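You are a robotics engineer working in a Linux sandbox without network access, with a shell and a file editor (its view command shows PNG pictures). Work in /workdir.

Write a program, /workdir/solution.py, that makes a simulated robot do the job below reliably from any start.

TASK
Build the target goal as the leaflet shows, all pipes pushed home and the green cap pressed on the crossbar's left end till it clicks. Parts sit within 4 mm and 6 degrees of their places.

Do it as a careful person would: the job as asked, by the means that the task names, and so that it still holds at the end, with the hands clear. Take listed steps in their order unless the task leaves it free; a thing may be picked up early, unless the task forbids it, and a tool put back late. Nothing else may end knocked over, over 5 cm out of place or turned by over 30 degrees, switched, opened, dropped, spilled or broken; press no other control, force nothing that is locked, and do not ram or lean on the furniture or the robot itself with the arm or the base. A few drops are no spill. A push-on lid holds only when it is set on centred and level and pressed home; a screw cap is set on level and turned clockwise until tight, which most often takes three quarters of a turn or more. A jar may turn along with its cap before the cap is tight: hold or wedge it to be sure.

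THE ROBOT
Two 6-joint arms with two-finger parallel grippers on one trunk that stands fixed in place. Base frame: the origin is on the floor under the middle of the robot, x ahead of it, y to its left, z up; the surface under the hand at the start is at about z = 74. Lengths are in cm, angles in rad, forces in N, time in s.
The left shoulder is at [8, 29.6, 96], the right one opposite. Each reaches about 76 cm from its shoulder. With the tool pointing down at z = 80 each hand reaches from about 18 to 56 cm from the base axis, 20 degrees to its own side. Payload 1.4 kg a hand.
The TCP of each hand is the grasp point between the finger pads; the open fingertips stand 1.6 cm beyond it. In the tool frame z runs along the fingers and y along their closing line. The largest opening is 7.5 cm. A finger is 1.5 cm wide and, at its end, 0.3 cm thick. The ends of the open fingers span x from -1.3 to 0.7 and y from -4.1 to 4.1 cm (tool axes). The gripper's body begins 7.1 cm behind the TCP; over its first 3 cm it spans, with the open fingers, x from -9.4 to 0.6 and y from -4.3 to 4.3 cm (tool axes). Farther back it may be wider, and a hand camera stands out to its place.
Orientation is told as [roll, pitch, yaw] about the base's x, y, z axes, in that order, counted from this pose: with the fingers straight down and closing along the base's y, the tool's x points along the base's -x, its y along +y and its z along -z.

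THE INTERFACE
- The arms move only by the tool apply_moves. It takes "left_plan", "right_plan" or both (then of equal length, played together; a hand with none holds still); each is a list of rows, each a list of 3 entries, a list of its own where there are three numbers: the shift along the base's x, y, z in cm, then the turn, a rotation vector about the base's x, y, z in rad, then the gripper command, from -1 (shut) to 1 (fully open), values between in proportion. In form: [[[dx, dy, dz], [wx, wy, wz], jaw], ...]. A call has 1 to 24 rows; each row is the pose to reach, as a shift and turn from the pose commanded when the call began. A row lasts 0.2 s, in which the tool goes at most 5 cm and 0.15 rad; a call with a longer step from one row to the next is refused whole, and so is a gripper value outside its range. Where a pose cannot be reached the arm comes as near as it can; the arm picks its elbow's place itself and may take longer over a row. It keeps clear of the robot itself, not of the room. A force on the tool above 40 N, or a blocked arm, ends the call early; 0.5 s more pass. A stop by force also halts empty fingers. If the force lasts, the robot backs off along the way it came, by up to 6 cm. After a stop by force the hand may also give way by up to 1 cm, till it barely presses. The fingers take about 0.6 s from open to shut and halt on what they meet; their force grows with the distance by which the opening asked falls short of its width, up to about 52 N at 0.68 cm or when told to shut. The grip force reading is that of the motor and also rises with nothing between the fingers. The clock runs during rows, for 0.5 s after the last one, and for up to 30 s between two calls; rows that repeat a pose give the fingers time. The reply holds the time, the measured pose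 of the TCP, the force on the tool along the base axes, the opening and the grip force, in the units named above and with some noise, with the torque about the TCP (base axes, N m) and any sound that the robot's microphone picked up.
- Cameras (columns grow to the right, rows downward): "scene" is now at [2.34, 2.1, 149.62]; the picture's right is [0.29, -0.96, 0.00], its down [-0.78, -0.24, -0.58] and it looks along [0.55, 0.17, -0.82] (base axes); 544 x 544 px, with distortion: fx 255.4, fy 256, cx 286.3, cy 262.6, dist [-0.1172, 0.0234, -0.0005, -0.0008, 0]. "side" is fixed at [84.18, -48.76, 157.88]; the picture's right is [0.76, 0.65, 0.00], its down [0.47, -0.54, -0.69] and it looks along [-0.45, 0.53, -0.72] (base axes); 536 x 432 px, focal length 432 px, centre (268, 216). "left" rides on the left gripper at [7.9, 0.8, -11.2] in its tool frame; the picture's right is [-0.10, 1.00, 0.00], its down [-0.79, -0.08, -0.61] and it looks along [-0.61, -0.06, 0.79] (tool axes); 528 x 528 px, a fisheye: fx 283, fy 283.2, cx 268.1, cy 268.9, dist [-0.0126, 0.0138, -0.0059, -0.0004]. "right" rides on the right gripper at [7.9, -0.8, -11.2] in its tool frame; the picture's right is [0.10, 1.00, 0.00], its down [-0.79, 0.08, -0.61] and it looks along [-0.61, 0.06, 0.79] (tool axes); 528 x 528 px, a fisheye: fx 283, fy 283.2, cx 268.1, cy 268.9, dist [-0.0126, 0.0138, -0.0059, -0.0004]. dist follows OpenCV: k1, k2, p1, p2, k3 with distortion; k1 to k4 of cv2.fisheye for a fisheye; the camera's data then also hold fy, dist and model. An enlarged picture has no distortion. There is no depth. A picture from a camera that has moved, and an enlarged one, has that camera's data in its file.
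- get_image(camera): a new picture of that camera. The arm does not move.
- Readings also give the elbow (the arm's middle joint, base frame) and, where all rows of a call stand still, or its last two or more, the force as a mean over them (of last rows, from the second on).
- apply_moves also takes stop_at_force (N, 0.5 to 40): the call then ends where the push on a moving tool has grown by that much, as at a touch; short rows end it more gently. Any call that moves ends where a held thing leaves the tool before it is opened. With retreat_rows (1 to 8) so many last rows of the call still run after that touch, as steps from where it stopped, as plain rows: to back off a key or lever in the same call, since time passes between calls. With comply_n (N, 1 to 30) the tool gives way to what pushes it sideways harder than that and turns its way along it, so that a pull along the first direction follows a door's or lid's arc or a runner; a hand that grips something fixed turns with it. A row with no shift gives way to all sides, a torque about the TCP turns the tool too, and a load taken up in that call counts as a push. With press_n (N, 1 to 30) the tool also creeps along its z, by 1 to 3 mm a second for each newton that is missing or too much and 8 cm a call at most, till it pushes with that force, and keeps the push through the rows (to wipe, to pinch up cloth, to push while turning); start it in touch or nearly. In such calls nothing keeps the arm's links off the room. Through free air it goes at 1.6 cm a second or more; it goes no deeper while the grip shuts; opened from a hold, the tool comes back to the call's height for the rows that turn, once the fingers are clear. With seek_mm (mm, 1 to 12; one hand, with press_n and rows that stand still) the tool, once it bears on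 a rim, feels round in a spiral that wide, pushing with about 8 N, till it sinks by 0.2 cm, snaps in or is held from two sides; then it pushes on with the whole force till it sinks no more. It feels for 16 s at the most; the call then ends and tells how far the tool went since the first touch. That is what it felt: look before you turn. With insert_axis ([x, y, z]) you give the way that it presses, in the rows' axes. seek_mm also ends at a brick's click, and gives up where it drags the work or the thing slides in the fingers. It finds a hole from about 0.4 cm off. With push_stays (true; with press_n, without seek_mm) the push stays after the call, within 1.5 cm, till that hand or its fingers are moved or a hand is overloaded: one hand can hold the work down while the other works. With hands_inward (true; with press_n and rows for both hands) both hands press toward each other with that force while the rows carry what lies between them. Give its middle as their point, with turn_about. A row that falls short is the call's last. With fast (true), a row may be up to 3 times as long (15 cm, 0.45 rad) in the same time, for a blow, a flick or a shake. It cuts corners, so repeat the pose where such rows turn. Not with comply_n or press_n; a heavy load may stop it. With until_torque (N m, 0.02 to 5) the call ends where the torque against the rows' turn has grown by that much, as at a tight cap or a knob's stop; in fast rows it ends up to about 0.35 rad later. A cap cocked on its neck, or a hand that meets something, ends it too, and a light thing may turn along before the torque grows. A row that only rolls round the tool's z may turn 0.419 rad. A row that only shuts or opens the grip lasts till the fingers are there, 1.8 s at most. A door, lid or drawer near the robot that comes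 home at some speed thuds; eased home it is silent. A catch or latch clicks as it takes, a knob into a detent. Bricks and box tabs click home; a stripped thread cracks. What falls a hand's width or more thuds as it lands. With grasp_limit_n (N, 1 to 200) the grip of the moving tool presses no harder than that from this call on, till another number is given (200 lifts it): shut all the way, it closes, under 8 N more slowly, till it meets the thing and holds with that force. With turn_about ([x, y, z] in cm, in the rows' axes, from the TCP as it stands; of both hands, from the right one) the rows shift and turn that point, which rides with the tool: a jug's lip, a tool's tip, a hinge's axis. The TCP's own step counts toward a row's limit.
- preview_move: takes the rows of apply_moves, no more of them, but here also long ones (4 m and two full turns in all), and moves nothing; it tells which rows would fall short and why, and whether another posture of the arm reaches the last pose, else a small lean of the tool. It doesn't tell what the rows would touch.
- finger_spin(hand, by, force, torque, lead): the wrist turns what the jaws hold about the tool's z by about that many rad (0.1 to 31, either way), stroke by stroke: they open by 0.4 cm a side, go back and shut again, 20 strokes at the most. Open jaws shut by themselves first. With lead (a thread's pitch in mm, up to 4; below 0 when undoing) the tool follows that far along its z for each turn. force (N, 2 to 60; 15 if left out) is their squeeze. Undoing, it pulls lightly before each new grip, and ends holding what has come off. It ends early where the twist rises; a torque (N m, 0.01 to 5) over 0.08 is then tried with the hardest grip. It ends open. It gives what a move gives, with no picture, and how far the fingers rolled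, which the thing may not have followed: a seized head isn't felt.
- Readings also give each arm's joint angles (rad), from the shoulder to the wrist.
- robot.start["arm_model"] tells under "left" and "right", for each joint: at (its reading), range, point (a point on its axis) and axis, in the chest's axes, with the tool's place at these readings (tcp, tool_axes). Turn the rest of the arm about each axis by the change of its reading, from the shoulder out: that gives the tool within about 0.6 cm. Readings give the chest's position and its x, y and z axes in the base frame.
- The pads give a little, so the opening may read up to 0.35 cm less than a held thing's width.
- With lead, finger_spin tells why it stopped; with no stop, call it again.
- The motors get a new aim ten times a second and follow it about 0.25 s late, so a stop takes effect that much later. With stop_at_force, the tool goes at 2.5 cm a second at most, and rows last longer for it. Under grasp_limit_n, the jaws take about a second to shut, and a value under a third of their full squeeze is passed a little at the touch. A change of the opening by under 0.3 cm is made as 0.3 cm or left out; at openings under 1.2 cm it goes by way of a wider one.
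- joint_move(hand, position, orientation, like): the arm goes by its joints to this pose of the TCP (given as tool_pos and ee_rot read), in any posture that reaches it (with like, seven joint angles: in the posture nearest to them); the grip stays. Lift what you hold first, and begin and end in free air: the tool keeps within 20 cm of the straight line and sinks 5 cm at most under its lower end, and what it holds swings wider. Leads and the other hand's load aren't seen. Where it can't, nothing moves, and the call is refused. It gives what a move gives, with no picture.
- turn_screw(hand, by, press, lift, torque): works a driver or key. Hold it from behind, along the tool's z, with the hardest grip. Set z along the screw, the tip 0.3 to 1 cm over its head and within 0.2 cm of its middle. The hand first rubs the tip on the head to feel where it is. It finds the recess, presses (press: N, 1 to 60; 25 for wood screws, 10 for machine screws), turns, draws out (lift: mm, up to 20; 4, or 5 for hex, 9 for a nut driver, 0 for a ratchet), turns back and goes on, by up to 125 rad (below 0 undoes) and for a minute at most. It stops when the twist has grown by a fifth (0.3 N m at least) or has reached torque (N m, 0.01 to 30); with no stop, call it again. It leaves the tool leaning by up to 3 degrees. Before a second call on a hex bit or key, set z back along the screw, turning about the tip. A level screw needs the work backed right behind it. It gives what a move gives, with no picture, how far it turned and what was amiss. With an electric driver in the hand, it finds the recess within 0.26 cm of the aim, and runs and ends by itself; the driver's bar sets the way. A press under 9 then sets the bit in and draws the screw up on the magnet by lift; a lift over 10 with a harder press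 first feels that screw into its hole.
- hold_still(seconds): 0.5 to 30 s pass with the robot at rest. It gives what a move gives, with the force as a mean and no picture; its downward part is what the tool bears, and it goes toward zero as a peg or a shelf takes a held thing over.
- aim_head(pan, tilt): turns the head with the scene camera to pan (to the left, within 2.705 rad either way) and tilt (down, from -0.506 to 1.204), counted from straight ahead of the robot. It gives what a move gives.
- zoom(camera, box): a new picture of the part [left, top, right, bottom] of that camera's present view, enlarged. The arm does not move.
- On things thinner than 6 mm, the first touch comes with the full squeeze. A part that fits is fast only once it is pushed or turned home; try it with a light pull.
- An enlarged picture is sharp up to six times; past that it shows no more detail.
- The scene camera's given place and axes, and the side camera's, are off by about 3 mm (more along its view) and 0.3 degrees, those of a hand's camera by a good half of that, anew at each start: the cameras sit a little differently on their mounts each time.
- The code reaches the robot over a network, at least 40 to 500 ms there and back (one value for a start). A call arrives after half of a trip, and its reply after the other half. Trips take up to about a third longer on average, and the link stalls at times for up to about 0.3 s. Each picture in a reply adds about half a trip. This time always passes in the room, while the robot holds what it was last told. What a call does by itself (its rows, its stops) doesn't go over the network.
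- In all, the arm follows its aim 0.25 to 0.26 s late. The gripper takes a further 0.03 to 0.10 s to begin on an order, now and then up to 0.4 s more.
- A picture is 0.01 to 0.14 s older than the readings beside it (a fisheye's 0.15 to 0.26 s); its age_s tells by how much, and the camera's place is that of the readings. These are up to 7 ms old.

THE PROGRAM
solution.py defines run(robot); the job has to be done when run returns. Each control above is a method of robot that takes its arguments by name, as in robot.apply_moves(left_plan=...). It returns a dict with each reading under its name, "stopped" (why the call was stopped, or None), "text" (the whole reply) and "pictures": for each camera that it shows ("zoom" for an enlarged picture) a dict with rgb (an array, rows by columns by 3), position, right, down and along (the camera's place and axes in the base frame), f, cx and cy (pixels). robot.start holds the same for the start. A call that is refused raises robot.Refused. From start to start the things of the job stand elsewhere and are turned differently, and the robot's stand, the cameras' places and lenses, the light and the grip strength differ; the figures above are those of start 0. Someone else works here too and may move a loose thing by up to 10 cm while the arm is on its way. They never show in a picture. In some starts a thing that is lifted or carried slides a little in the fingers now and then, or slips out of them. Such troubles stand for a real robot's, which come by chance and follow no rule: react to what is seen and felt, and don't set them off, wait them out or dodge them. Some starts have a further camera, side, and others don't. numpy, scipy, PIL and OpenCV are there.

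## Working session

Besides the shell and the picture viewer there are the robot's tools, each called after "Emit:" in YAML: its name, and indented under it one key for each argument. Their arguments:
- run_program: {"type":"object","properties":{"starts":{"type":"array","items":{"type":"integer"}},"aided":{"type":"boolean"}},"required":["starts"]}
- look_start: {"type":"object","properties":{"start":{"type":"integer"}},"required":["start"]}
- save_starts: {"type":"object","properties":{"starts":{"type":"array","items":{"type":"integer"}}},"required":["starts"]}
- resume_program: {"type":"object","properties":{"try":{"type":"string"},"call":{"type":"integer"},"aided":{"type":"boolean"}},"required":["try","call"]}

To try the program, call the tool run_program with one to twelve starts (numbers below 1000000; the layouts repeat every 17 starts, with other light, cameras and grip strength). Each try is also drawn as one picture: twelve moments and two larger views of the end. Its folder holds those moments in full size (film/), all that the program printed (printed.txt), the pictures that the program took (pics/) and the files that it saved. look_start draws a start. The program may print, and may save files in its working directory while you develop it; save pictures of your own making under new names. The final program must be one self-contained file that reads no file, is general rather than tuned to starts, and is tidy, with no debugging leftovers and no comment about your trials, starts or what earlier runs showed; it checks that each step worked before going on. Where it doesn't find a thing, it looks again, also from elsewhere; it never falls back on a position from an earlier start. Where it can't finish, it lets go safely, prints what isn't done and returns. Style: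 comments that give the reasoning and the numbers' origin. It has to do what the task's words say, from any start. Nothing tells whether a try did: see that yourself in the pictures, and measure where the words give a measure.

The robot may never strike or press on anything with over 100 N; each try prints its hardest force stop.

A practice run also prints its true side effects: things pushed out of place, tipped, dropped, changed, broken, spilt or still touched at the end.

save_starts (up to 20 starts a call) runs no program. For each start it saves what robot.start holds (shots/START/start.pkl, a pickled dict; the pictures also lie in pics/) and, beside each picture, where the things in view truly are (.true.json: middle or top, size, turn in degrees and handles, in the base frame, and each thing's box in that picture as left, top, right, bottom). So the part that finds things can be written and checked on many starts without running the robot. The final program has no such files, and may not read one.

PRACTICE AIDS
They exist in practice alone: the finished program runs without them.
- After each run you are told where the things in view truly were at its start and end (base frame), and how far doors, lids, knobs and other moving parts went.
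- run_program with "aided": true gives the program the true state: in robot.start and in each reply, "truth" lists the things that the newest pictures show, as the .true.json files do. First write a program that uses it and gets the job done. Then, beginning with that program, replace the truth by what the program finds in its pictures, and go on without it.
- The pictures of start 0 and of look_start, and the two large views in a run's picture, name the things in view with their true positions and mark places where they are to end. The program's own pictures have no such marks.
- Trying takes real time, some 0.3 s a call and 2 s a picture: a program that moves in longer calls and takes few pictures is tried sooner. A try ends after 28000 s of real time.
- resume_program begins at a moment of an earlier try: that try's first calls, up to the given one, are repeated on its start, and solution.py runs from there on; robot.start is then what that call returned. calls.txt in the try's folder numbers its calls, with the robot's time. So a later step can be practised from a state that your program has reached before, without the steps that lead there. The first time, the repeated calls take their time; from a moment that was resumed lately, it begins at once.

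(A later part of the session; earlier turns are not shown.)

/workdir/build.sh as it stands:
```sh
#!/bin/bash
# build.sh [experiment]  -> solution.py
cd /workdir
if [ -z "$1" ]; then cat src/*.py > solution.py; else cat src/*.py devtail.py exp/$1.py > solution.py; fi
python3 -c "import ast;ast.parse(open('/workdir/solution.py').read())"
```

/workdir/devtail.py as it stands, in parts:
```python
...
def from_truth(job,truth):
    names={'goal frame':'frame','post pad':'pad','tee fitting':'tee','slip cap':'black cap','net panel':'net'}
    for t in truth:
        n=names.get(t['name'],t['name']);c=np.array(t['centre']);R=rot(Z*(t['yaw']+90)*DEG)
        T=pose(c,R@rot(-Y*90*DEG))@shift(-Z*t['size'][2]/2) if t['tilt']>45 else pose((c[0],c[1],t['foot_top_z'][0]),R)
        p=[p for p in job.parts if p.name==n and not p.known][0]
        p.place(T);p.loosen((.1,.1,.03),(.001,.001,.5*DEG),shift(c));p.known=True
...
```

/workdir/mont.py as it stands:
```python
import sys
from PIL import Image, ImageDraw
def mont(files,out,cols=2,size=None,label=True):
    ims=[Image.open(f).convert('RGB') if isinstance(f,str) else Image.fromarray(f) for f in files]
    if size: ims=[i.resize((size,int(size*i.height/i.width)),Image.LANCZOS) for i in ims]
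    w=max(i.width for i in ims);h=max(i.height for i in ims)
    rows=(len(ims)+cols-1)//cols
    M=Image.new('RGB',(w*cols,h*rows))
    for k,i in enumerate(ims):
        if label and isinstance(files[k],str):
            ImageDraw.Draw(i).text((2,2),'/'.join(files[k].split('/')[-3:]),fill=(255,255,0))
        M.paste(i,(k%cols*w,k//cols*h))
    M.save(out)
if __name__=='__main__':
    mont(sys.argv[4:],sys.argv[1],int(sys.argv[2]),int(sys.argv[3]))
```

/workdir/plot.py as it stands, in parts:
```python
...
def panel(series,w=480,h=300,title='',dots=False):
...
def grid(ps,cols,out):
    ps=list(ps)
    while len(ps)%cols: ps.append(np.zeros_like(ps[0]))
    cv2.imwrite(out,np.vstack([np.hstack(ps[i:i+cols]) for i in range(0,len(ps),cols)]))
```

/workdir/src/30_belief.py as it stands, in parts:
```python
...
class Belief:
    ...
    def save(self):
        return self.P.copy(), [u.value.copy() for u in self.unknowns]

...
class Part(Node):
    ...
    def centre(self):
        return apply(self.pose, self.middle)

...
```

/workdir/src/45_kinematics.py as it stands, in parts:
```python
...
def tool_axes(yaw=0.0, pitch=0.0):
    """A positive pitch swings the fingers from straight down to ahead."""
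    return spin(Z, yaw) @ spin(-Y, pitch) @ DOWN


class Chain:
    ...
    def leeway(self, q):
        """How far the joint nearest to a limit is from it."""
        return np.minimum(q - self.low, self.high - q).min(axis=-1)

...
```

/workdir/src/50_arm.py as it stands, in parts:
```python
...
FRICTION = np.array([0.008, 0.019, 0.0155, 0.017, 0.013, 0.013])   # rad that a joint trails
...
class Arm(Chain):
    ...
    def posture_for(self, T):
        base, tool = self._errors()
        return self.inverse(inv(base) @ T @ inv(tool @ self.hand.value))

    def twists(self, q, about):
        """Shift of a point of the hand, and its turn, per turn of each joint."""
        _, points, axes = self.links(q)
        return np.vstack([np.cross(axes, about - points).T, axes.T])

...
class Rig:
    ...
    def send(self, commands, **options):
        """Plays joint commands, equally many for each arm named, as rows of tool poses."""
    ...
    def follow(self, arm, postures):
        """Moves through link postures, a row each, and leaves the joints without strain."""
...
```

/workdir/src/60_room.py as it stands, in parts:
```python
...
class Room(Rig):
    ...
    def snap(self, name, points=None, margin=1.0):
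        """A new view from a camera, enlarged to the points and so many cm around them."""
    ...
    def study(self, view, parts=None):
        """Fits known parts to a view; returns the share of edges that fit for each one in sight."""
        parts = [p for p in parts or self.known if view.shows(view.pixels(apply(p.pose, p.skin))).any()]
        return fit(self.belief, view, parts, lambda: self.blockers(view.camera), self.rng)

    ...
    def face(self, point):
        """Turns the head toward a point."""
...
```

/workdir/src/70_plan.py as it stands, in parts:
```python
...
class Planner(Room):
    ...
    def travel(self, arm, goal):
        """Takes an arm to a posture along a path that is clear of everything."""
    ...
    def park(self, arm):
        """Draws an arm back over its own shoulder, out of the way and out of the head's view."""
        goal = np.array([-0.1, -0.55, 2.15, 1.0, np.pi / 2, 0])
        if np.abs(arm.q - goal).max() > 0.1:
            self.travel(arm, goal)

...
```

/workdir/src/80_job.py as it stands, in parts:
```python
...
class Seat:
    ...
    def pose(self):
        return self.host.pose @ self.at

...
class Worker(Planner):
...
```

View /workdir/tmp/a.png

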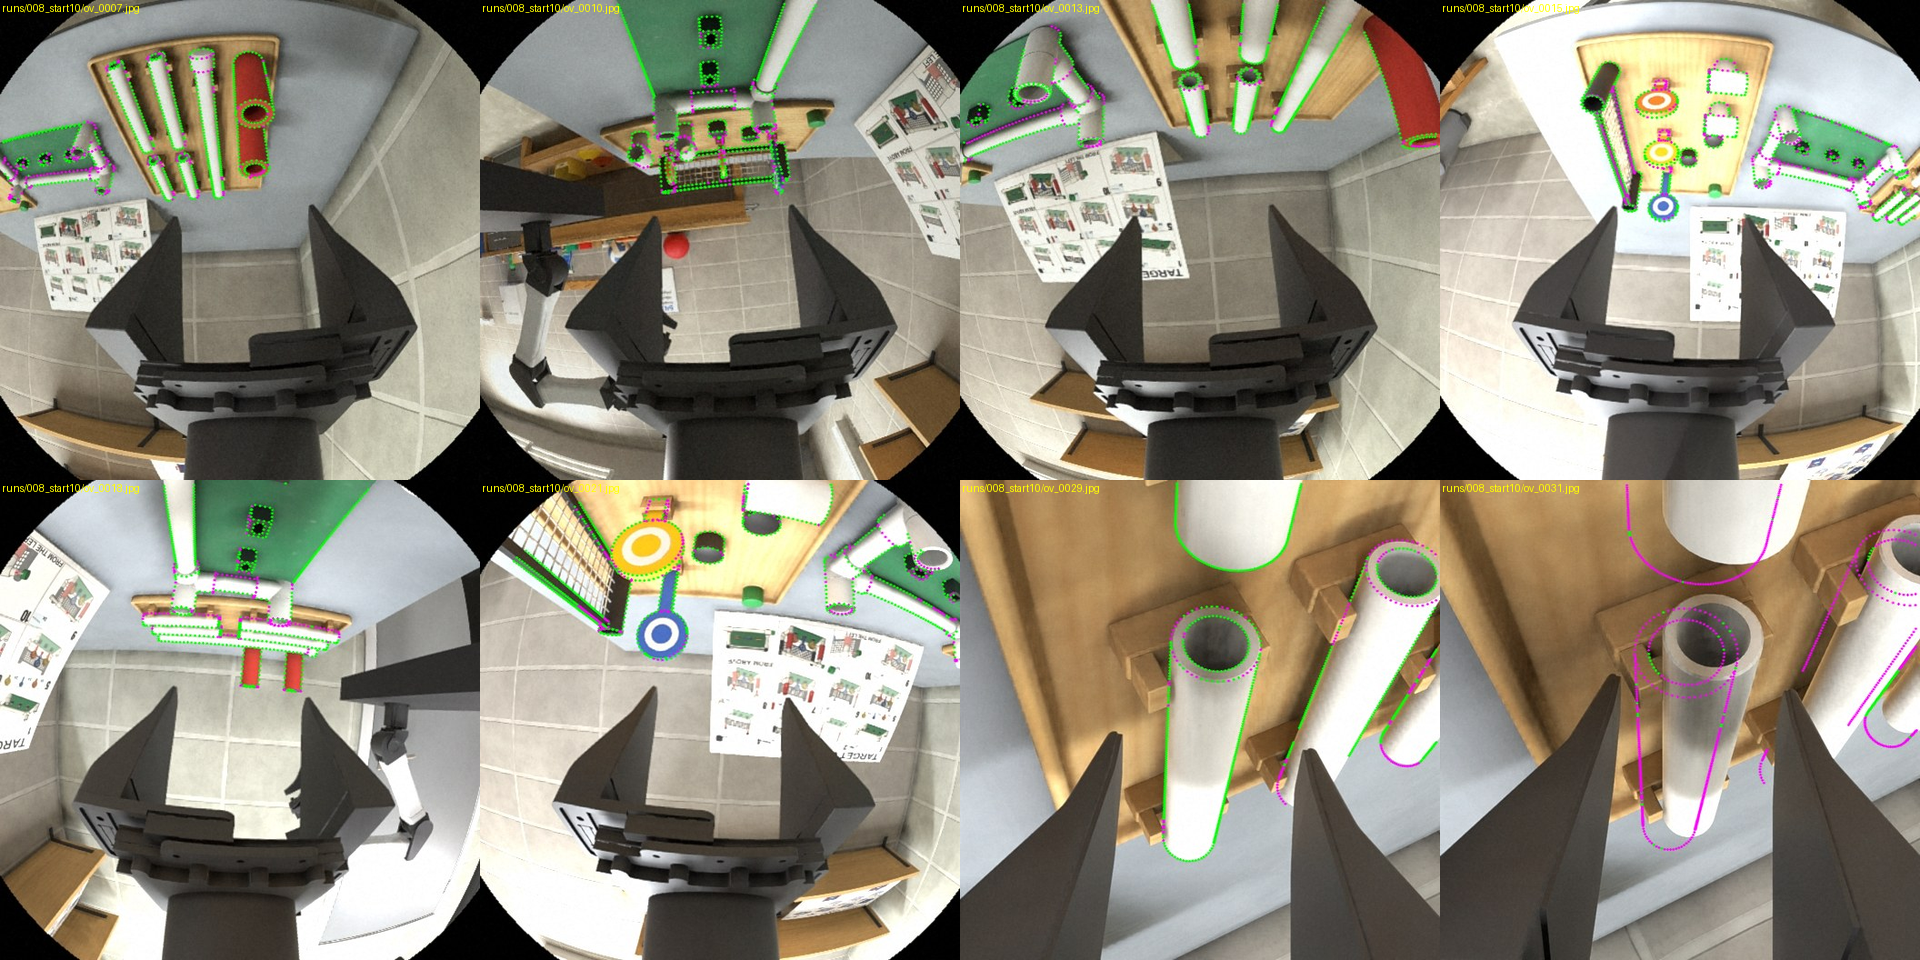

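```bash
cd /workdir && cat > exp/e7.py <<'EOF'
def experiment(robot,job,tag):
    job=Worker(robot); from_truth(job,robot.start['truth'])
    for a in job.arms: job.study(job.snap(a.name))
    for a in job.arms: job.park(a)
    for y in(30,0,-35):
        pt=np.array([45,y,76.]); job.face(pt); job.snap('scene',pt[None],31)
    job.face(job.frame.centre+(22,0,10)); job.snap('scene',job.frame.centre[None]+(22,0,10),26)
    job.face(job.frame.centre)
    rng=np.random.default_rng(1)
    for a in job.arms:
        job.study(job.snap(a.name))
        for i in range(9):
            while True:
                T=pose(rng.uniform((25,-10,92),(62,35,100))*[1,a.side,1],tool_axes(rng.uniform(-1,.3)*a.side,rng.uniform(0,1.2)))
                q=a.posture_for(T)
                if a.leeway(q)>.2: break
            job.travel(a,q); job.study(job.snap(a.name))
            d=rng.choice([-1,1],6)
            for s in(.03,-.03,-.005,-.005,.005,.005):
                a.lag=np.array([-FRICTION,FRICTION]) if abs(s)>.01 else a.lag
                job.follow(a,np.linspace(a.q,a.q+s*d,4 if abs(s)>.01 else 2)[1:])
        job.park(a)
EOF
./build.sh e7
```

```text
(no output)
```

Emit:
run_program:
  starts: [15,7]
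  aided: true

```text
start 15: the program ran to its end; ended at 313 s after 173 calls; force stops 0; side effects: none; picture: runs/009_start15/film.png
truly, at the start (base frame, cm): goal frame middle [44.0, -4.6, 76.9], turned -102.0 degrees; long pipe middle [26.3, 22.6, 76.9], turned -90.0 degrees; short pipe middle [44.8, 22.6, 76.9], turned -90.0 degrees; post pad middle [39.5, 40.4, 79.5], turned -161.0 degrees; tee fitting middle [21.8, -28.0, 77.3], turned -90.0 degrees; slip cap middle [36.3, -28.0, 75.7], turned -90.0 degrees; long pipe middle [26.3, 17.1, 76.9], turned -90.0 degrees; short pipe middle [44.8, 17.1, 76.9], turned -90.0 degrees; post pad middle [41.8, 33.5, 80.1], turned -90.0 degrees; tee fitting middle [29.3, -28.0, 77.3], turned -90.0 degrees; slip cap middle [42.3, -28.0, 75.7], turned -90.0 degrees; net panel middle [38.5, -52.9, 78.0], turned 1.0 degrees; yellow target middle [34.8, -36.5, 78.4], turned -90.0 degrees; blue target middle [44.8, -36.5, 80.4], turned -90.0 degrees; orange target middle [24.8, -36.5, 78.4], turned -90.0 degrees; crossbar middle [34.8, 28.1, 76.9], turned -90.0 degrees
truly, at the end (base frame, cm): goal frame middle [44.0, -4.6, 76.9], turned -102.0 degrees; long pipe middle [26.3, 22.6, 76.9], turned -90.0 degrees; short pipe middle [44.8, 22.6, 76.9], turned -90.0 degrees; post pad middle [39.5, 40.4, 79.5], turned -161.0 degrees; tee fitting middle [21.8, -28.0, 77.3], turned -90.0 degrees; slip cap middle [36.3, -28.0, 75.7], turned -90.0 degrees; long pipe middle [26.3, 17.1, 76.9], turned -90.0 degrees; short pipe middle [44.8, 17.1, 76.9], turned -90.0 degrees; post pad middle [41.8, 33.5, 80.1], turned -90.0 degrees; tee fitting middle [29.3, -28.0, 77.3], turned -90.0 degrees; slip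 cap middle [42.3, -28.0, 75.7], turned -90.0 degrees; net panel middle [38.5, -52.9, 78.0], turned 1.0 degrees; yellow target middle [34.8, -36.5, 78.4], turned -90.0 degrees; blue target middle [44.8, -36.5, 80.4], turned -90.0 degrees; orange target middle [24.8, -36.5, 78.4], turned -90.0 degrees; crossbar middle [34.8, 28.1, 76.9], turned -90.0 degrees

start 7: the program ran to its end; ended at 320 s after 169 calls; force stops 0; side effects: none; picture: runs/009_start7/film.png
truly, at the start (base frame, cm): goal frame middle [58.7, -6.1, 76.9], turned -90.0 degrees; long pipe middle [46.3, 22.6, 76.9], turned -90.0 degrees; short pipe middle [64.8, 22.6, 76.9], turned -90.0 degrees; post pad middle [39.6, 34.8, 80.1], turned 162.0 degrees; tee fitting middle [41.8, -28.0, 77.3], turned -90.0 degrees; slip cap middle [58.7, -32.5, 75.7], turned 1.0 degrees; long pipe middle [46.3, 17.1, 76.9], turned -90.0 degrees; short pipe middle [64.8, 17.1, 76.9], turned -90.0 degrees; post pad middle [44.8, 42.0, 79.5], turned -136.0 degrees; tee fitting middle [49.3, -28.0, 77.3], turned -90.0 degrees; slip cap middle [64.9, -29.4, 75.7], turned -173.0 degrees; net panel middle [54.8, -43.5, 78.6], turned 0.0 degrees; yellow target middle [54.8, -36.5, 78.4], turned -90.0 degrees; blue target middle [64.8, -36.5, 80.4], turned -90.0 degrees; orange target middle [44.8, -36.5, 78.4], turned -90.0 degrees; crossbar middle [54.8, 28.1, 76.9], turned -90.0 degrees
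truly, at the end (base frame, cm): goal frame middle [58.7, -6.1, 76.9], turned -90.0 degrees; long pipe middle [46.3, 22.6, 76.9], turned -90.0 degrees; short pipe middle [64.8, 22.6, 76.9], turned -90.0 degrees; post pad middle [39.6, 34.8, 80.1], turned 162.0 degrees; tee fitting middle [41.8, -28.0, 77.3], turned -90.0 degrees; slip cap middle [58.7, -32.5, 75.7], turned 1.0 degrees; long pipe middle [46.3, 17.1, 76.9], turned -90.0 degrees; short pipe middle [64.8, 17.1, 76.9], turned -90.0 degrees; post pad middle [44.8, 42.0, 79.5], turned -136.0 degrees; tee fitting middle [49.3, -28.0, 77.3], turned -90.0 degrees; slip cap middle [64.9, -29.4, 75.7], turned -173.0 degrees; net panel middle [54.8, -43.5, 78.6], turned 0.0 degrees; yellow target middle [54.8, -36.5, 78.4], turned -90.0 degrees; blue target middle [64.8, -36.5, 80.4], turned -90.0 degrees; orange target middle [44.8, -36.5, 78.4], turned -90.0 degrees; crossbar middle [54.8, 28.1, 76.9], turned -90.0 degrees
```

```bash
cd /workdir && cat plot.py; cat > tmp/t3.py <<'EOF'
import sys; sys.path.insert(0,'/workdir')
from dev import *
W=330;img=np.full((4*260,6*W,3),255,np.uint8);row=0
for run in('runs/009_start15','runs/009_start7'):
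  calls,M=pickle.load(open(run+'/calls.pkl','rb'))
  for h in('left','right'):
    for name,(q0,m0,lag,sl),post,q,m,tau,n in M:
        if name!=h: continue
        way=np.sign(post[-1]-(post[-2] if len(post)>1 else q0))
        L=(lag.mean(0)+way*(lag[1]-lag[0])/2-(q-post[-1]))*1e3
        col=(200,200,200) if len(post)>3 else (255,0,0) if len(post)==3 else (0,0,255)
        for j in range(6):
            x=tau[j]/[1,14,9,3,3,1][j] if j not in(0,5) else m[j]/2
            cv2.circle(img,(int(j*W+W/2+x*W/2),int(row*260+130-L[j]*3)),2,col,-1)
    for j in range(6):
        for k in range(-40,41,10): img[row*260+130-3*k,j*W+5:j*W+W-5:4 if k else 1]=0
    row+=1
Image.fromarray(img).save('tmp/a.png')
EOF
python3 tmp/t3.py
```

```text
import numpy as np, cv2
def panel(series,w=480,h=300,title='',dots=False):
    im=np.full((h,w,3),255,np.uint8)
    X=np.concatenate([s[0] for s in series]);Y=np.concatenate([s[1] for s in series])
    x0,x1,y0,y1=X.min(),X.max()+1e-9,Y.min(),Y.max()+1e-9
    cols=[(200,0,0),(0,0,220),(0,150,0),(0,0,0),(200,0,200),(0,160,160)]
    f=lambda x,y:np.c_[10+(np.array(x)-x0)/(x1-x0)*(w-20),h-10-(np.array(y)-y0)/(y1-y0)*(h-35)].astype(np.int32)
    if y0<0<y1: cv2.polylines(im,[f([x0,x1],[0,0])],False,(200,200,200))
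    for s,c in zip(series,cols*9):
        P=f(*s)
        if not dots: cv2.polylines(im,[P],False,c,1,cv2.LINE_AA)
        for p in P: cv2.circle(im,tuple(map(int,p)),1,c,-1)
    cv2.putText(im,f'{title} x {x0:.3f}..{x1:.3f} y {y0:.3f}..{y1:.3f}',(5,15),0,.45,(0,0,0),1,cv2.LINE_AA); cv2.rectangle(im,(0,0),(w-1,h-1),(0,0,0))
    return im
def grid(ps,cols,out):
    ps=list(ps)
    while len(ps)%cols: ps.append(np.zeros_like(ps[0]))
    cv2.imwrite(out,np.vstack([np.hstack(ps[i:i+cols]) for i in range(0,len(ps),cols)]))
```

View /workdir/tmp/a.png

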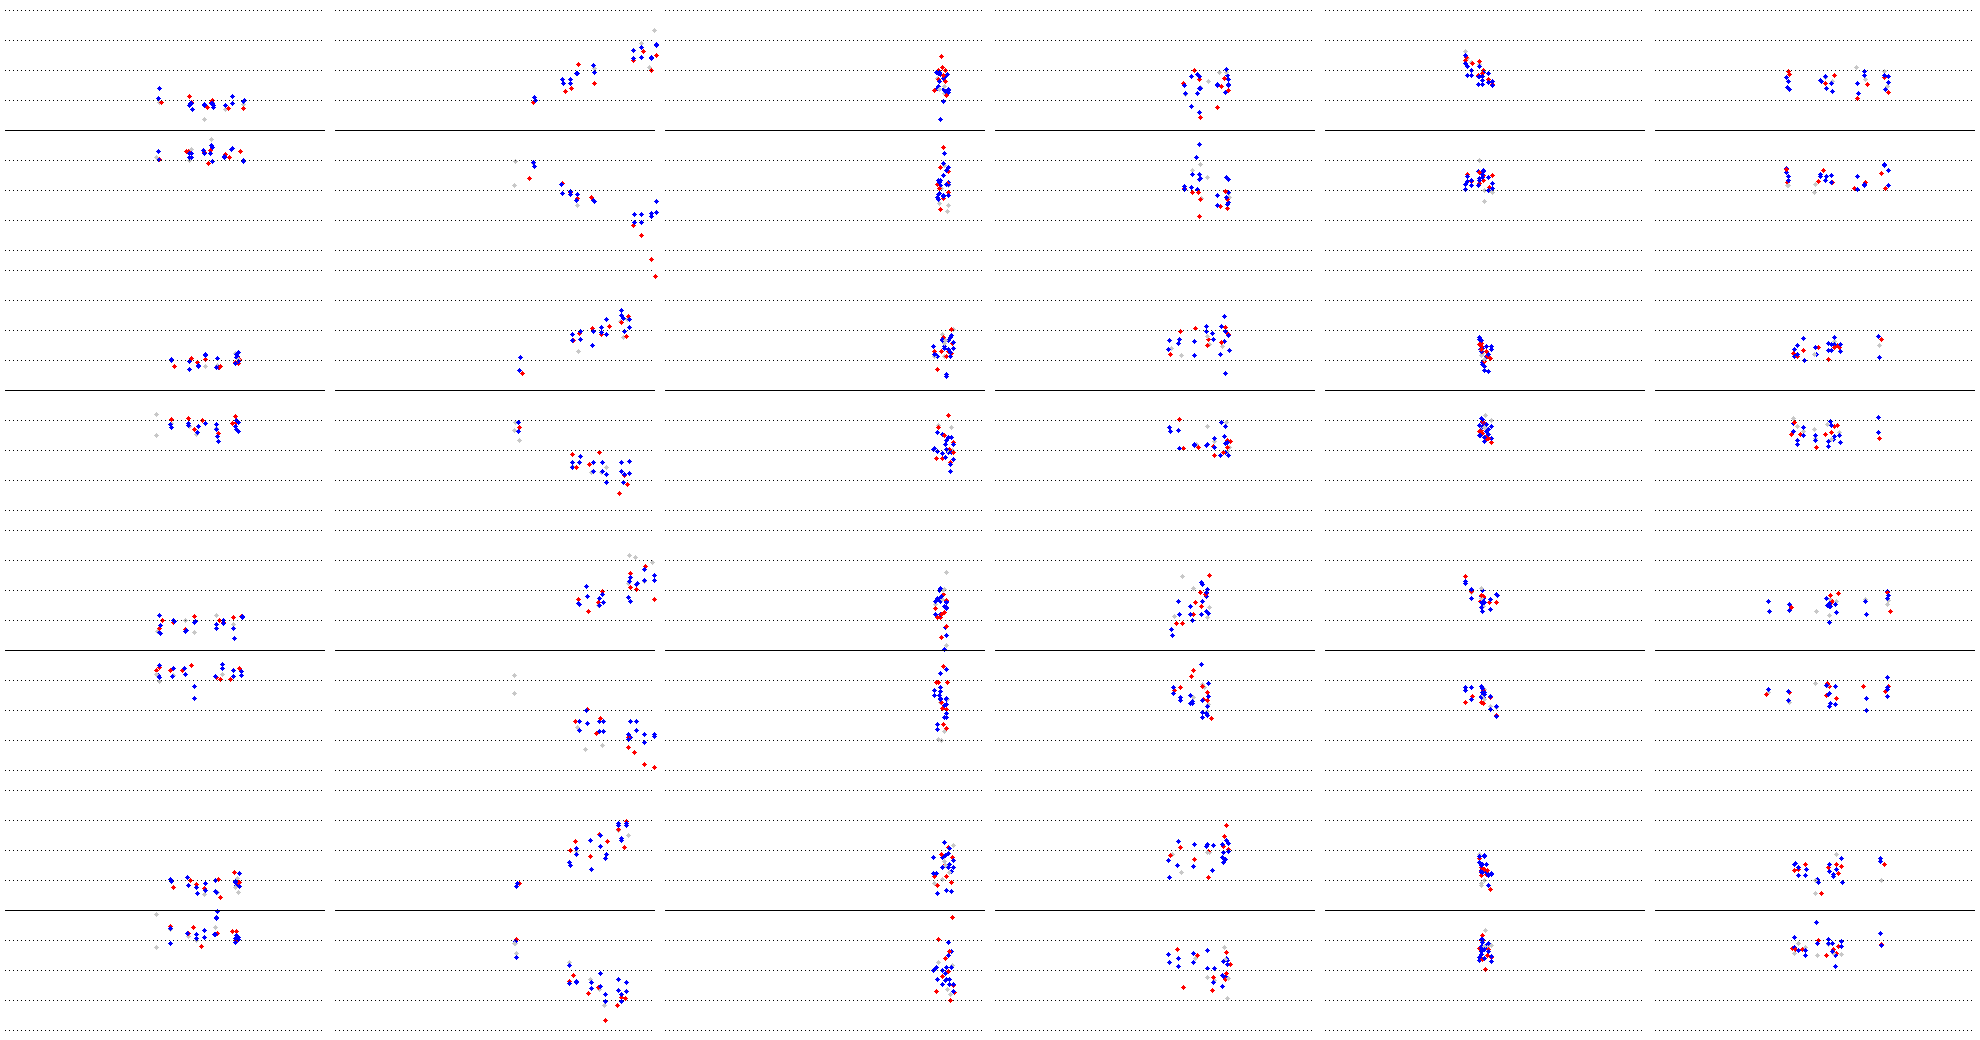

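```bash
cd /workdir && grep "move left" runs/009_start7/log.txt | sed -n 2,36p | sed 's/.*left \([0-9]*\) .*err/\1 err/' | cut -c1-120; python3 - <<'EOF'
import pickle,numpy as np
np.set_printoptions(precision=1,suppress=True,linewidth=200)
A=[[],[],[],[],[],[]]
for run in('runs/009_start15','runs/009_start7'):
  calls,M=pickle.load(open(run+'/calls.pkl','rb'))
  for name,(q0,m0,lag,sl),post,q,m,tau,n in M:
        way=np.sign(post[-1]-(post[-2] if len(post)>1 else q0))
        L=(lag.mean(0)+way*(lag[1]-lag[0])/2-(q-post[-1]))*1e3
        for j in range(6): A[j].append([way[j],way[j]*abs(tau[j]),tau[j],*np.where(np.arange(6)==j,0,way),L[j],len(post)])
for j in range(6):
  for sel in(1,3):
    a=np.array(A[j]);a=a[a[:,-1]==sel];x=np.linalg.lstsq(a[:,:-2],a[:,-2],rcond=1e-4)[0];print(j,sel,x,'%.1f'%(a[:,:-2]@x-a[:,-2]).std())
EOF
```

```text
16 err [ 0.02 -0.06 -0.19] dq [  31  835 -436 -199   65  158] e [ 1  4  2 -3 -1  1] F [ 0. -0. -0.]
3 err [-0.09  0.06 -0.38] dq [ 30 -30 -30  30 -30 -30] e [-2  9  2  1  0  2] F [-0.  1.  1.]
3 err [ 0.1   0.02 -0.21] dq [-30  30  30 -30  30  30] e [ -2   3   5 -10  -4  -2] F [ 1.  0. -0.]
1 err [ 0.02 -0.09  0.05] dq [-5  5  5 -5  5  5] e [ 2  2 -5  5 -1  0] F [ 0. -0. -1.]
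1 err [ 0.11 -0.08  0.21] dq [-5  5  5 -5  5  5] e [ 1 -2 -5  2 -3  0] F [-0.  1. -0.]
1 err [ 0.04 -0.07  0.01] dq [ 5 -5 -5  5 -5 -5] e [ 2  5 -8  7  1  5] F [ 1. -0.  1.]
1 err [-0.2  -0.03 -0.31] dq [ 5 -5 -5  5 -5 -5] e [1 5 4 3 2 2] F [ 0. -0.  0.]
16 err [ 0.23  0.03 -0.04] dq [ 892 -180   64  -98   47    2] e [-3  8 -8  4  5 -2] F [ 1. -0. -1.]
3 err [ 0.07 -0.1  -0.11] dq [-30  30  30  30 -30  30] e [ 2  6 -3 -2  2 -3] F [0. 0. 0.]
3 err [ 0.01  0.06 -0.16] dq [ 30 -30 -30 -30  30 -30] e [-3  1  4 -3 -4 -1] F [ 0. -0. -0.]
1 err [-0.08 -0.1  -0.14] dq [ 5 -5 -5 -5  5 -5] e [ 3  5 -2  2  0  2] F [ 1. -0.  0.]
1 err [-0.15 -0.03 -0.05] dq [ 5 -5 -5 -5  5 -5] e [ 4 -2  4 -1  2  1] F [0. 0. 1.]
1 err [-0.1   0.14 -0.15] dq [-5  5  5  5 -5  5] e [1 1 2 6 4 4] F [ 1. -1. -0.]
1 err [-0.02  0.07 -0.08] dq [-5  5  5  5 -5  5] e [-2 -3  7 -5 -4 -5] F [ 0. -1.  1.]
12 err [-0.15 -0.02  0.21] dq [-128  472 -503  198  376  711] e [  1 -11  10  -5  -5  -4] F [-1.  1. -1.]
3 err [-0.2   0.1  -0.77] dq [-30 -30 -30  30 -30  30] e [ 2 13  4  5  3  0] F [ 1. -1.  0.]
3 err [-0.08  0.01 -0.04] dq [ 30  30  30 -30  30 -30] e [-1 -6 11 -8 -7 -1] F [-1.  0. -1.]
1 err [-0.04 -0.04 -0.21] dq [ 5  5  5 -5  5 -5] e [ 0  7 -5  5 -3  3] F [ 0. -0.  0.]
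1 err [0.02 0.09 0.18] dq [ 5  5  5 -5  5 -5] e [-1 -5  2  0  2 -2] F [ 1. -0.  0.]
1 err [ 0.    0.19 -0.19] dq [-5 -5 -5  5 -5  5] e [-2  5 -2  5  4 -2] F [ 0. -1. -0.]
1 err [ 0.06  0.03 -0.27] dq [-5 -5 -5  5 -5  5] e [-2  7 -2 -1 -3 -5] F [-0.  1. -0.]
17 err [ 0.17 -0.13 -0.06] dq [ -772  -316   469  -323  -674 -1197] e [ 5  6 -4 -3  6  4] F [ 0. -0.  0.]
3 err [-0.22 -0.02 -0.45] dq [-30 -30 -30  30  30  30] e [-1  4  9 -2 -3 -1] F [-1. -0. -1.]
3 err [-0.1  0.  -0.1] dq [ 30  30  30 -30 -30 -30] e [ 1 -1  4  0  3  1] F [-1. -0. -0.]
1 err [0.05 0.25 0.08] dq [ 5  5  5 -5 -5 -5] e [-4  1 -5  4  5  0] F [-0.  0.  0.]
1 err [ 0.06 -0.13  0.02] dq [ 5  5  5 -5 -5 -5] e [ 2  3 -5  3 -2  3] F [-1. -2.  1.]
1 err [-0.18  0.04 -0.27] dq [-5 -5 -5  5  5  5] e [-3  5  1  5 -4  0] F [-0. -0. -0.]
1 err [ 0.05 -0.08 -0.18] dq [-5 -5 -5  5  5  5] e [ 3  5  0 -3  2 -2] F [ 0.  0. -0.]
15 err [-0.02  0.06  0.25] dq [ 699  219 -580  257  349  573] e [-3 -6  0  1 -6 -2] F [-0.  0.  1.]
3 err [0.01 0.09 0.2 ] dq [ 30  30 -30 -30  30  30] e [-2 -2 -5  6 -3 -6] F [ 1. -0.  1.]
3 err [ 0.03 -0.05 -0.69] dq [-30 -30  30  30 -30 -30] e [ 1 10  8 -8  3  3] F [ 0. -0.  0.]
1 err [-0.07  0.05 -0.15] dq [-5 -5  5  5 -5 -5] e [ 0  5 -5  9  1  3] F [1. 0. 1.]
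1 err [-0.08  0.08 -0.47] dq [-5 -5  5  5 -5 -5] e [ 0  4  9 -3  0 -5] F [-2.  0. -0.]
1 err [ 0.02 -0.11  0.18] dq [ 5  5 -5 -5  5  5] e [ 1  2 -9  5 -3 -2] F [ 0. -1.  1.]
1 err [ 0.07 -0.06  0.15] dq [ 5  5 -5 -5  5  5] e [-1 -5  5 -9 -3  2] F [-0. -0. -0.]
0 1 [ 9.1  0.   0.   0.   0.3  0.1  0.2  0.3 -0.1] 2.5
0 3 [ 9.   0.   0.  -0.   0.  -0.2  0.3  0.3 -0. ] 1.9
1 1 [ 9.3  1.4 -0.2 -0.1 -0.  -0.   0.2  0.1  0.6] 2.9
1 3 [ 6.5  1.9 -0.5 -0.1  0.  -0.5  0.6  0.3  0.8] 3.3
2 1 [12.7  0.5 -0.4 -0.3  0.7 -0.  -0.9 -0.2 -0.7] 4.6
2 3 [-10.5   4.1  -0.3  -0.8   0.7   0.   -1.5   0.4  -0.9] 5.5
3 1 [12.   5.3 -0.8 -0.1 -0.2  0.7 -0.   0.6  0.6] 3.9
3 3 [12.1  6.3 -1.   0.2 -0.3  1.2  0.   0.6  0.4] 4.6
4 1 [13.2 20.7 -8.  -0.8  0.5 -0.5  0.1  0.   0.8] 2.3
4 3 [ 13.5  21.9 -11.2  -0.4   0.   -0.3   0.4   0.    0.4] 2.5
5 1 [14.5  0.   0.  -0.3 -0.3  0.1 -0.4  0.7  0. ] 2.7
5 3 [14.7  0.   0.  -0.  -0.5 -0.  -0.7 -0.1  0. ] 2.5
```

```bash
cd /workdir && sed -n 1,32p exp/e3.py | tail -22; cat tmp/k.py; python3 tmp/k.py
```

```text
            b.go(h,*poses[h]); r=jm(h,*poses[h]); print(r['text'][:300])
            cmd[h]=(np.array(poses[h][0],float),poses[h][1]); qc[h]=K[h].ik(*cmd[h],K[h].q0)[0]
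        q0={h:qc[h].copy() for h in K}; sg={h:np.ones(6) for h in K}
        for i in range(330):
            plan={}
            for h in K:
                st=.003*np.ones(6) if i<110 else rng.choice([0,0,.002,.004,.008,.015,.03],6)
                if i>=110: sg[h]*=np.where(rng.random(6)<.12,-1,1)
                sg[h]=np.where(qc[h]-q0[h]>.06,-1,np.where(qc[h]-q0[h]<-.06,1,sg[h]))
                qc[h]=qc[h]+sg[h]*st
                p,R=K[h].fk(qc[h]); plan[h+'_plan']=[[list((p-cmd[h][0])*k),list(rotvec(R@cmd[h][1].T)*k),1] for k in(.5,1)]; cmd[h]=(p,R)
            r=b.call('apply_moves',**plan)
            out.append({h:(qc[h].copy(),K[h].ik(*b.pose(h),qc[h])[0],np.array(r[h+'_joint angles'])[IDX],np.r_[r[h+'_force'],r[h+'_wrist_torque']]) for h in K})
      pickle.dump(out,open('joint.pkl','wb'))
      F=np.array([t['centre'] for t in robot.start['truth'] if t['name']=='goal frame'][0])
      b.go('left',[28,42,100],rpy(0,-20,0));b.go('right',[28,-42,100],rpy(0,-20,0))
      c=b.call('get_image',camera='scene')['pictures']['scene']; u=proj(c,F)[0].astype(int).tolist()
      b.call('zoom',camera='scene',box=[u[0]-55,u[1]-55,u[0]+55,u[1]+55])
      for h,s in (('left',1),('right',-1)):
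        for i in range(22):
            pit=rng.choice([0,-20,-40,-65])
            p=F+[rng.uniform(-8,2),s*rng.uniform(0,16),rng.uniform(10,20)]
import sys; sys.path.insert(0,'/workdir')
from dev import *
ps=[]
for run in ['runs/005_start10']:
  st,res=pickle.load(open(run+'/hand.pkl','rb')); o=pickle.load(open(run+'/joint.pkl','rb'))
  for h in('left',):
    qc,qi,q,F=[np.array([x[h][k] for x in o]) for k in range(4)]
    e=qc-q;t=np.arange(len(q))
    for j in (0,2,4):
        k=slice(110,200); ps.append(panel([(t[k],qc[k,j]),(t[k],q[k,j]),(t[k],qi[k,j])],w=1100,h=400))
        ps.append(panel([(e[:,j],(qi-q)[:,j])],w=400,h=400,dots=True))
    print(np.round(qi[:30,0]/DEG,2),np.round(q[:30,0]/DEG,2))
grid(ps,2,'tmp/a.png')
[16.44 16.48 16.6  16.68 16.66 16.69 16.9  16.9  17.42 17.41 17.69 17.88 17.98 18.26 18.33 18.54 18.71 18.88 18.96 19.21 19.2  19.14 19.15 18.92 18.9  18.86 18.85 18.85 18.45 18.42] [16.39 16.5  16.62 16.67 16.67 16.67 16.9  16.9  17.42 17.42 17.7  17.88 17.99 18.22 18.28 18.62 18.68 18.91 18.91 19.19 19.19 19.08 19.08 18.91 18.91 18.91 18.91 18.91 18.51 18.39]
```

View /workdir/tmp/a.png

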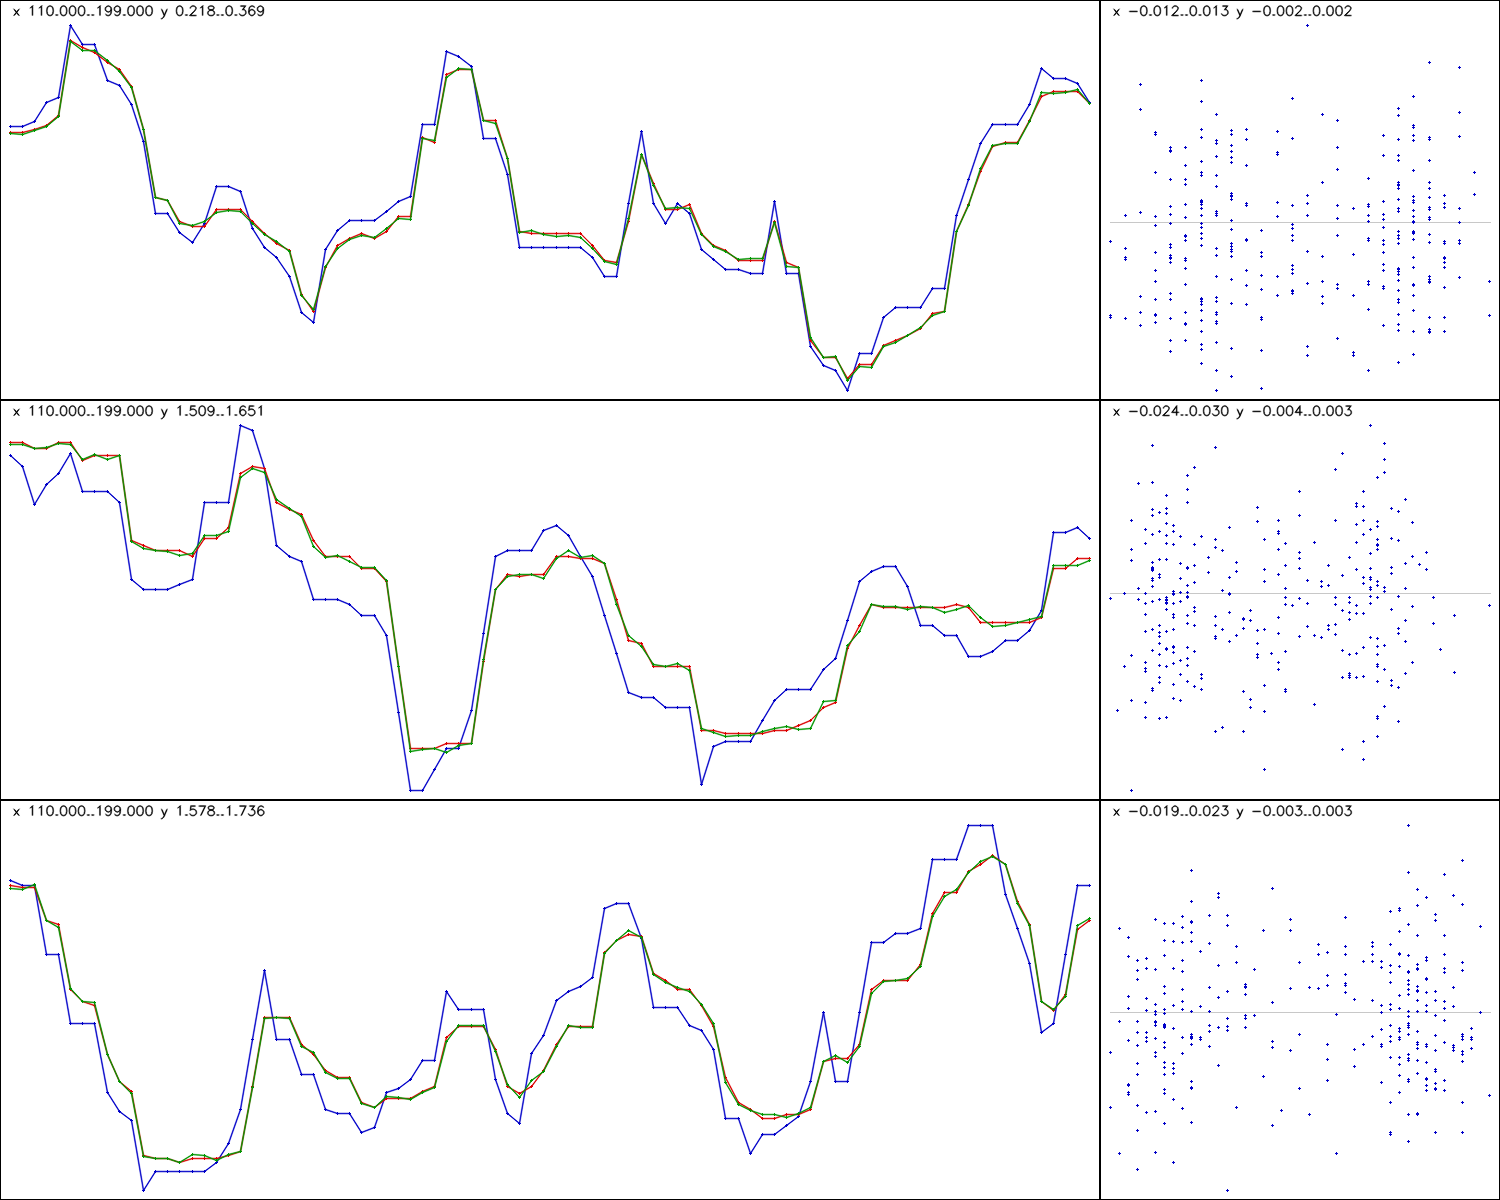

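```bash
cd /workdir && cat > exp/e8.py <<'EOF'
def experiment(robot,job,tag):
    job=Worker(robot); from_truth(job,robot.start['truth'])
    L,R=job.arms
    for a in job.arms: job.travel(a,a.posture_for(pose((48,18*a.side,95),tool_axes(-.3*a.side,.9))))
    c={a:a.command.copy() for a in job.arms}; out=[]
    for j in(2,3,1,0):
        for i in range(60):
            e=np.eye(6)[j]; k=i%30
            l=c[L]+e*(FRICTION[j]+(.015 if i<20 else .004))*(-1)**i
            r=c[R]+e*(FRICTION[j]-.004+.001*k if k else -FRICTION[j])
            rows=[l,l,l] if i<40 else [c[L]+(l-c[L])*1.3,c[L],c[L]]
            job.send({L:rows,R:[r]*3}); out.append((j,l,L.motors,r,R.motors,R.force,R.twists(R.q,R.pose[:3,3]),robot.last['right_wrist_torque']))
        job.send({L:[c[L]],R:[c[R]]})
    pickle.dump(out,open('o.pkl','wb'))
EOF
./build.sh e8
```

```text
(no output)
```

Emit:
run_program:
  starts: [7]
  aided: true

```text
start 7: the program ran to its end; ended at 313 s after 246 calls; force stops 0; side effects: none; picture: runs/010_start7/film.png
truly, at the start (base frame, cm): goal frame middle [58.7, -6.1, 76.9], turned -90.0 degrees; long pipe middle [46.3, 22.6, 76.9], turned -90.0 degrees; short pipe middle [64.8, 22.6, 76.9], turned -90.0 degrees; post pad middle [39.6, 34.8, 80.1], turned 162.0 degrees; tee fitting middle [41.8, -28.0, 77.3], turned -90.0 degrees; slip cap middle [58.7, -32.5, 75.7], turned 1.0 degrees; long pipe middle [46.3, 17.1, 76.9], turned -90.0 degrees; short pipe middle [64.8, 17.1, 76.9], turned -90.0 degrees; post pad middle [44.8, 42.0, 79.5], turned -136.0 degrees; tee fitting middle [49.3, -28.0, 77.3], turned -90.0 degrees; slip cap middle [64.9, -29.4, 75.7], turned -173.0 degrees; net panel middle [54.8, -43.5, 78.6], turned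 0.0 degrees; yellow target middle [54.8, -36.5, 78.4], turned -90.0 degrees; blue target middle [64.8, -36.5, 80.4], turned -90.0 degrees; orange target middle [44.8, -36.5, 78.4], turned -90.0 degrees; crossbar middle [54.8, 28.1, 76.9], turned -90.0 degrees
truly, at the end (base frame, cm): goal frame middle [58.7, -6.1, 76.9], turned -90.0 degrees; long pipe middle [46.3, 22.6, 76.9], turned -90.0 degrees; short pipe middle [64.8, 22.6, 76.9], turned -90.0 degrees; post pad middle [39.6, 34.8, 80.1], turned 162.0 degrees; tee fitting middle [41.8, -28.0, 77.3], turned -90.0 degrees; slip cap middle [58.7, -32.5, 75.7], turned 1.0 degrees; long pipe middle [46.3, 17.1, 76.9], turned -90.0 degrees; short pipe middle [64.8, 17.1, 76.9], turned -90.0 degrees; post pad middle [44.8, 42.0, 79.5], turned -136.0 degrees; tee fitting middle [49.3, -28.0, 77.3], turned -90.0 degrees; slip cap middle [64.9, -29.4, 75.7], turned -173.0 degrees; net panel middle [54.8, -43.5, 78.6], turned 0.0 degrees; yellow target middle [54.8, -36.5, 78.4], turned -90.0 degrees; blue target middle [64.8, -36.5, 80.4], turned -90.0 degrees; orange target middle [44.8, -36.5, 78.4], turned -90.0 degrees; crossbar middle [54.8, 28.1, 76.9], turned -90.0 degrees
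```

```bash
cd /workdir && cat > tmp/t4.py <<'EOF'
import sys; sys.path.insert(0,'/workdir')
from dev import *
o=pickle.load(open(sorted(glob.glob('runs/*/o.pkl'))[-1],'rb'));ps=[]
for j in(2,3,1,0):
    d=[x for x in o if x[0]==j];t=np.arange(len(d))
    ps.append(panel([(t,np.array([x[2][j] for x in d]))],w=600,h=280,title='repeat j%d'%j))
    ps.append(panel([(t,np.array([x[3][j] for x in d])-FRICTION[j]*(t%30>0)+FRICTION[j]*(t%30==0)),(t,np.array([x[4][j] for x in d]))],w=600,h=280,title='ramp'))
    ps.append(panel([(t,np.array([np.r_[x[5]/100,x[7]]@x[6][:,j] for x in d]))],w=400,h=280,title='tau'))
grid(ps,3,'tmp/a.png')
EOF
python3 tmp/t4.py
```

```text
(no output)
```

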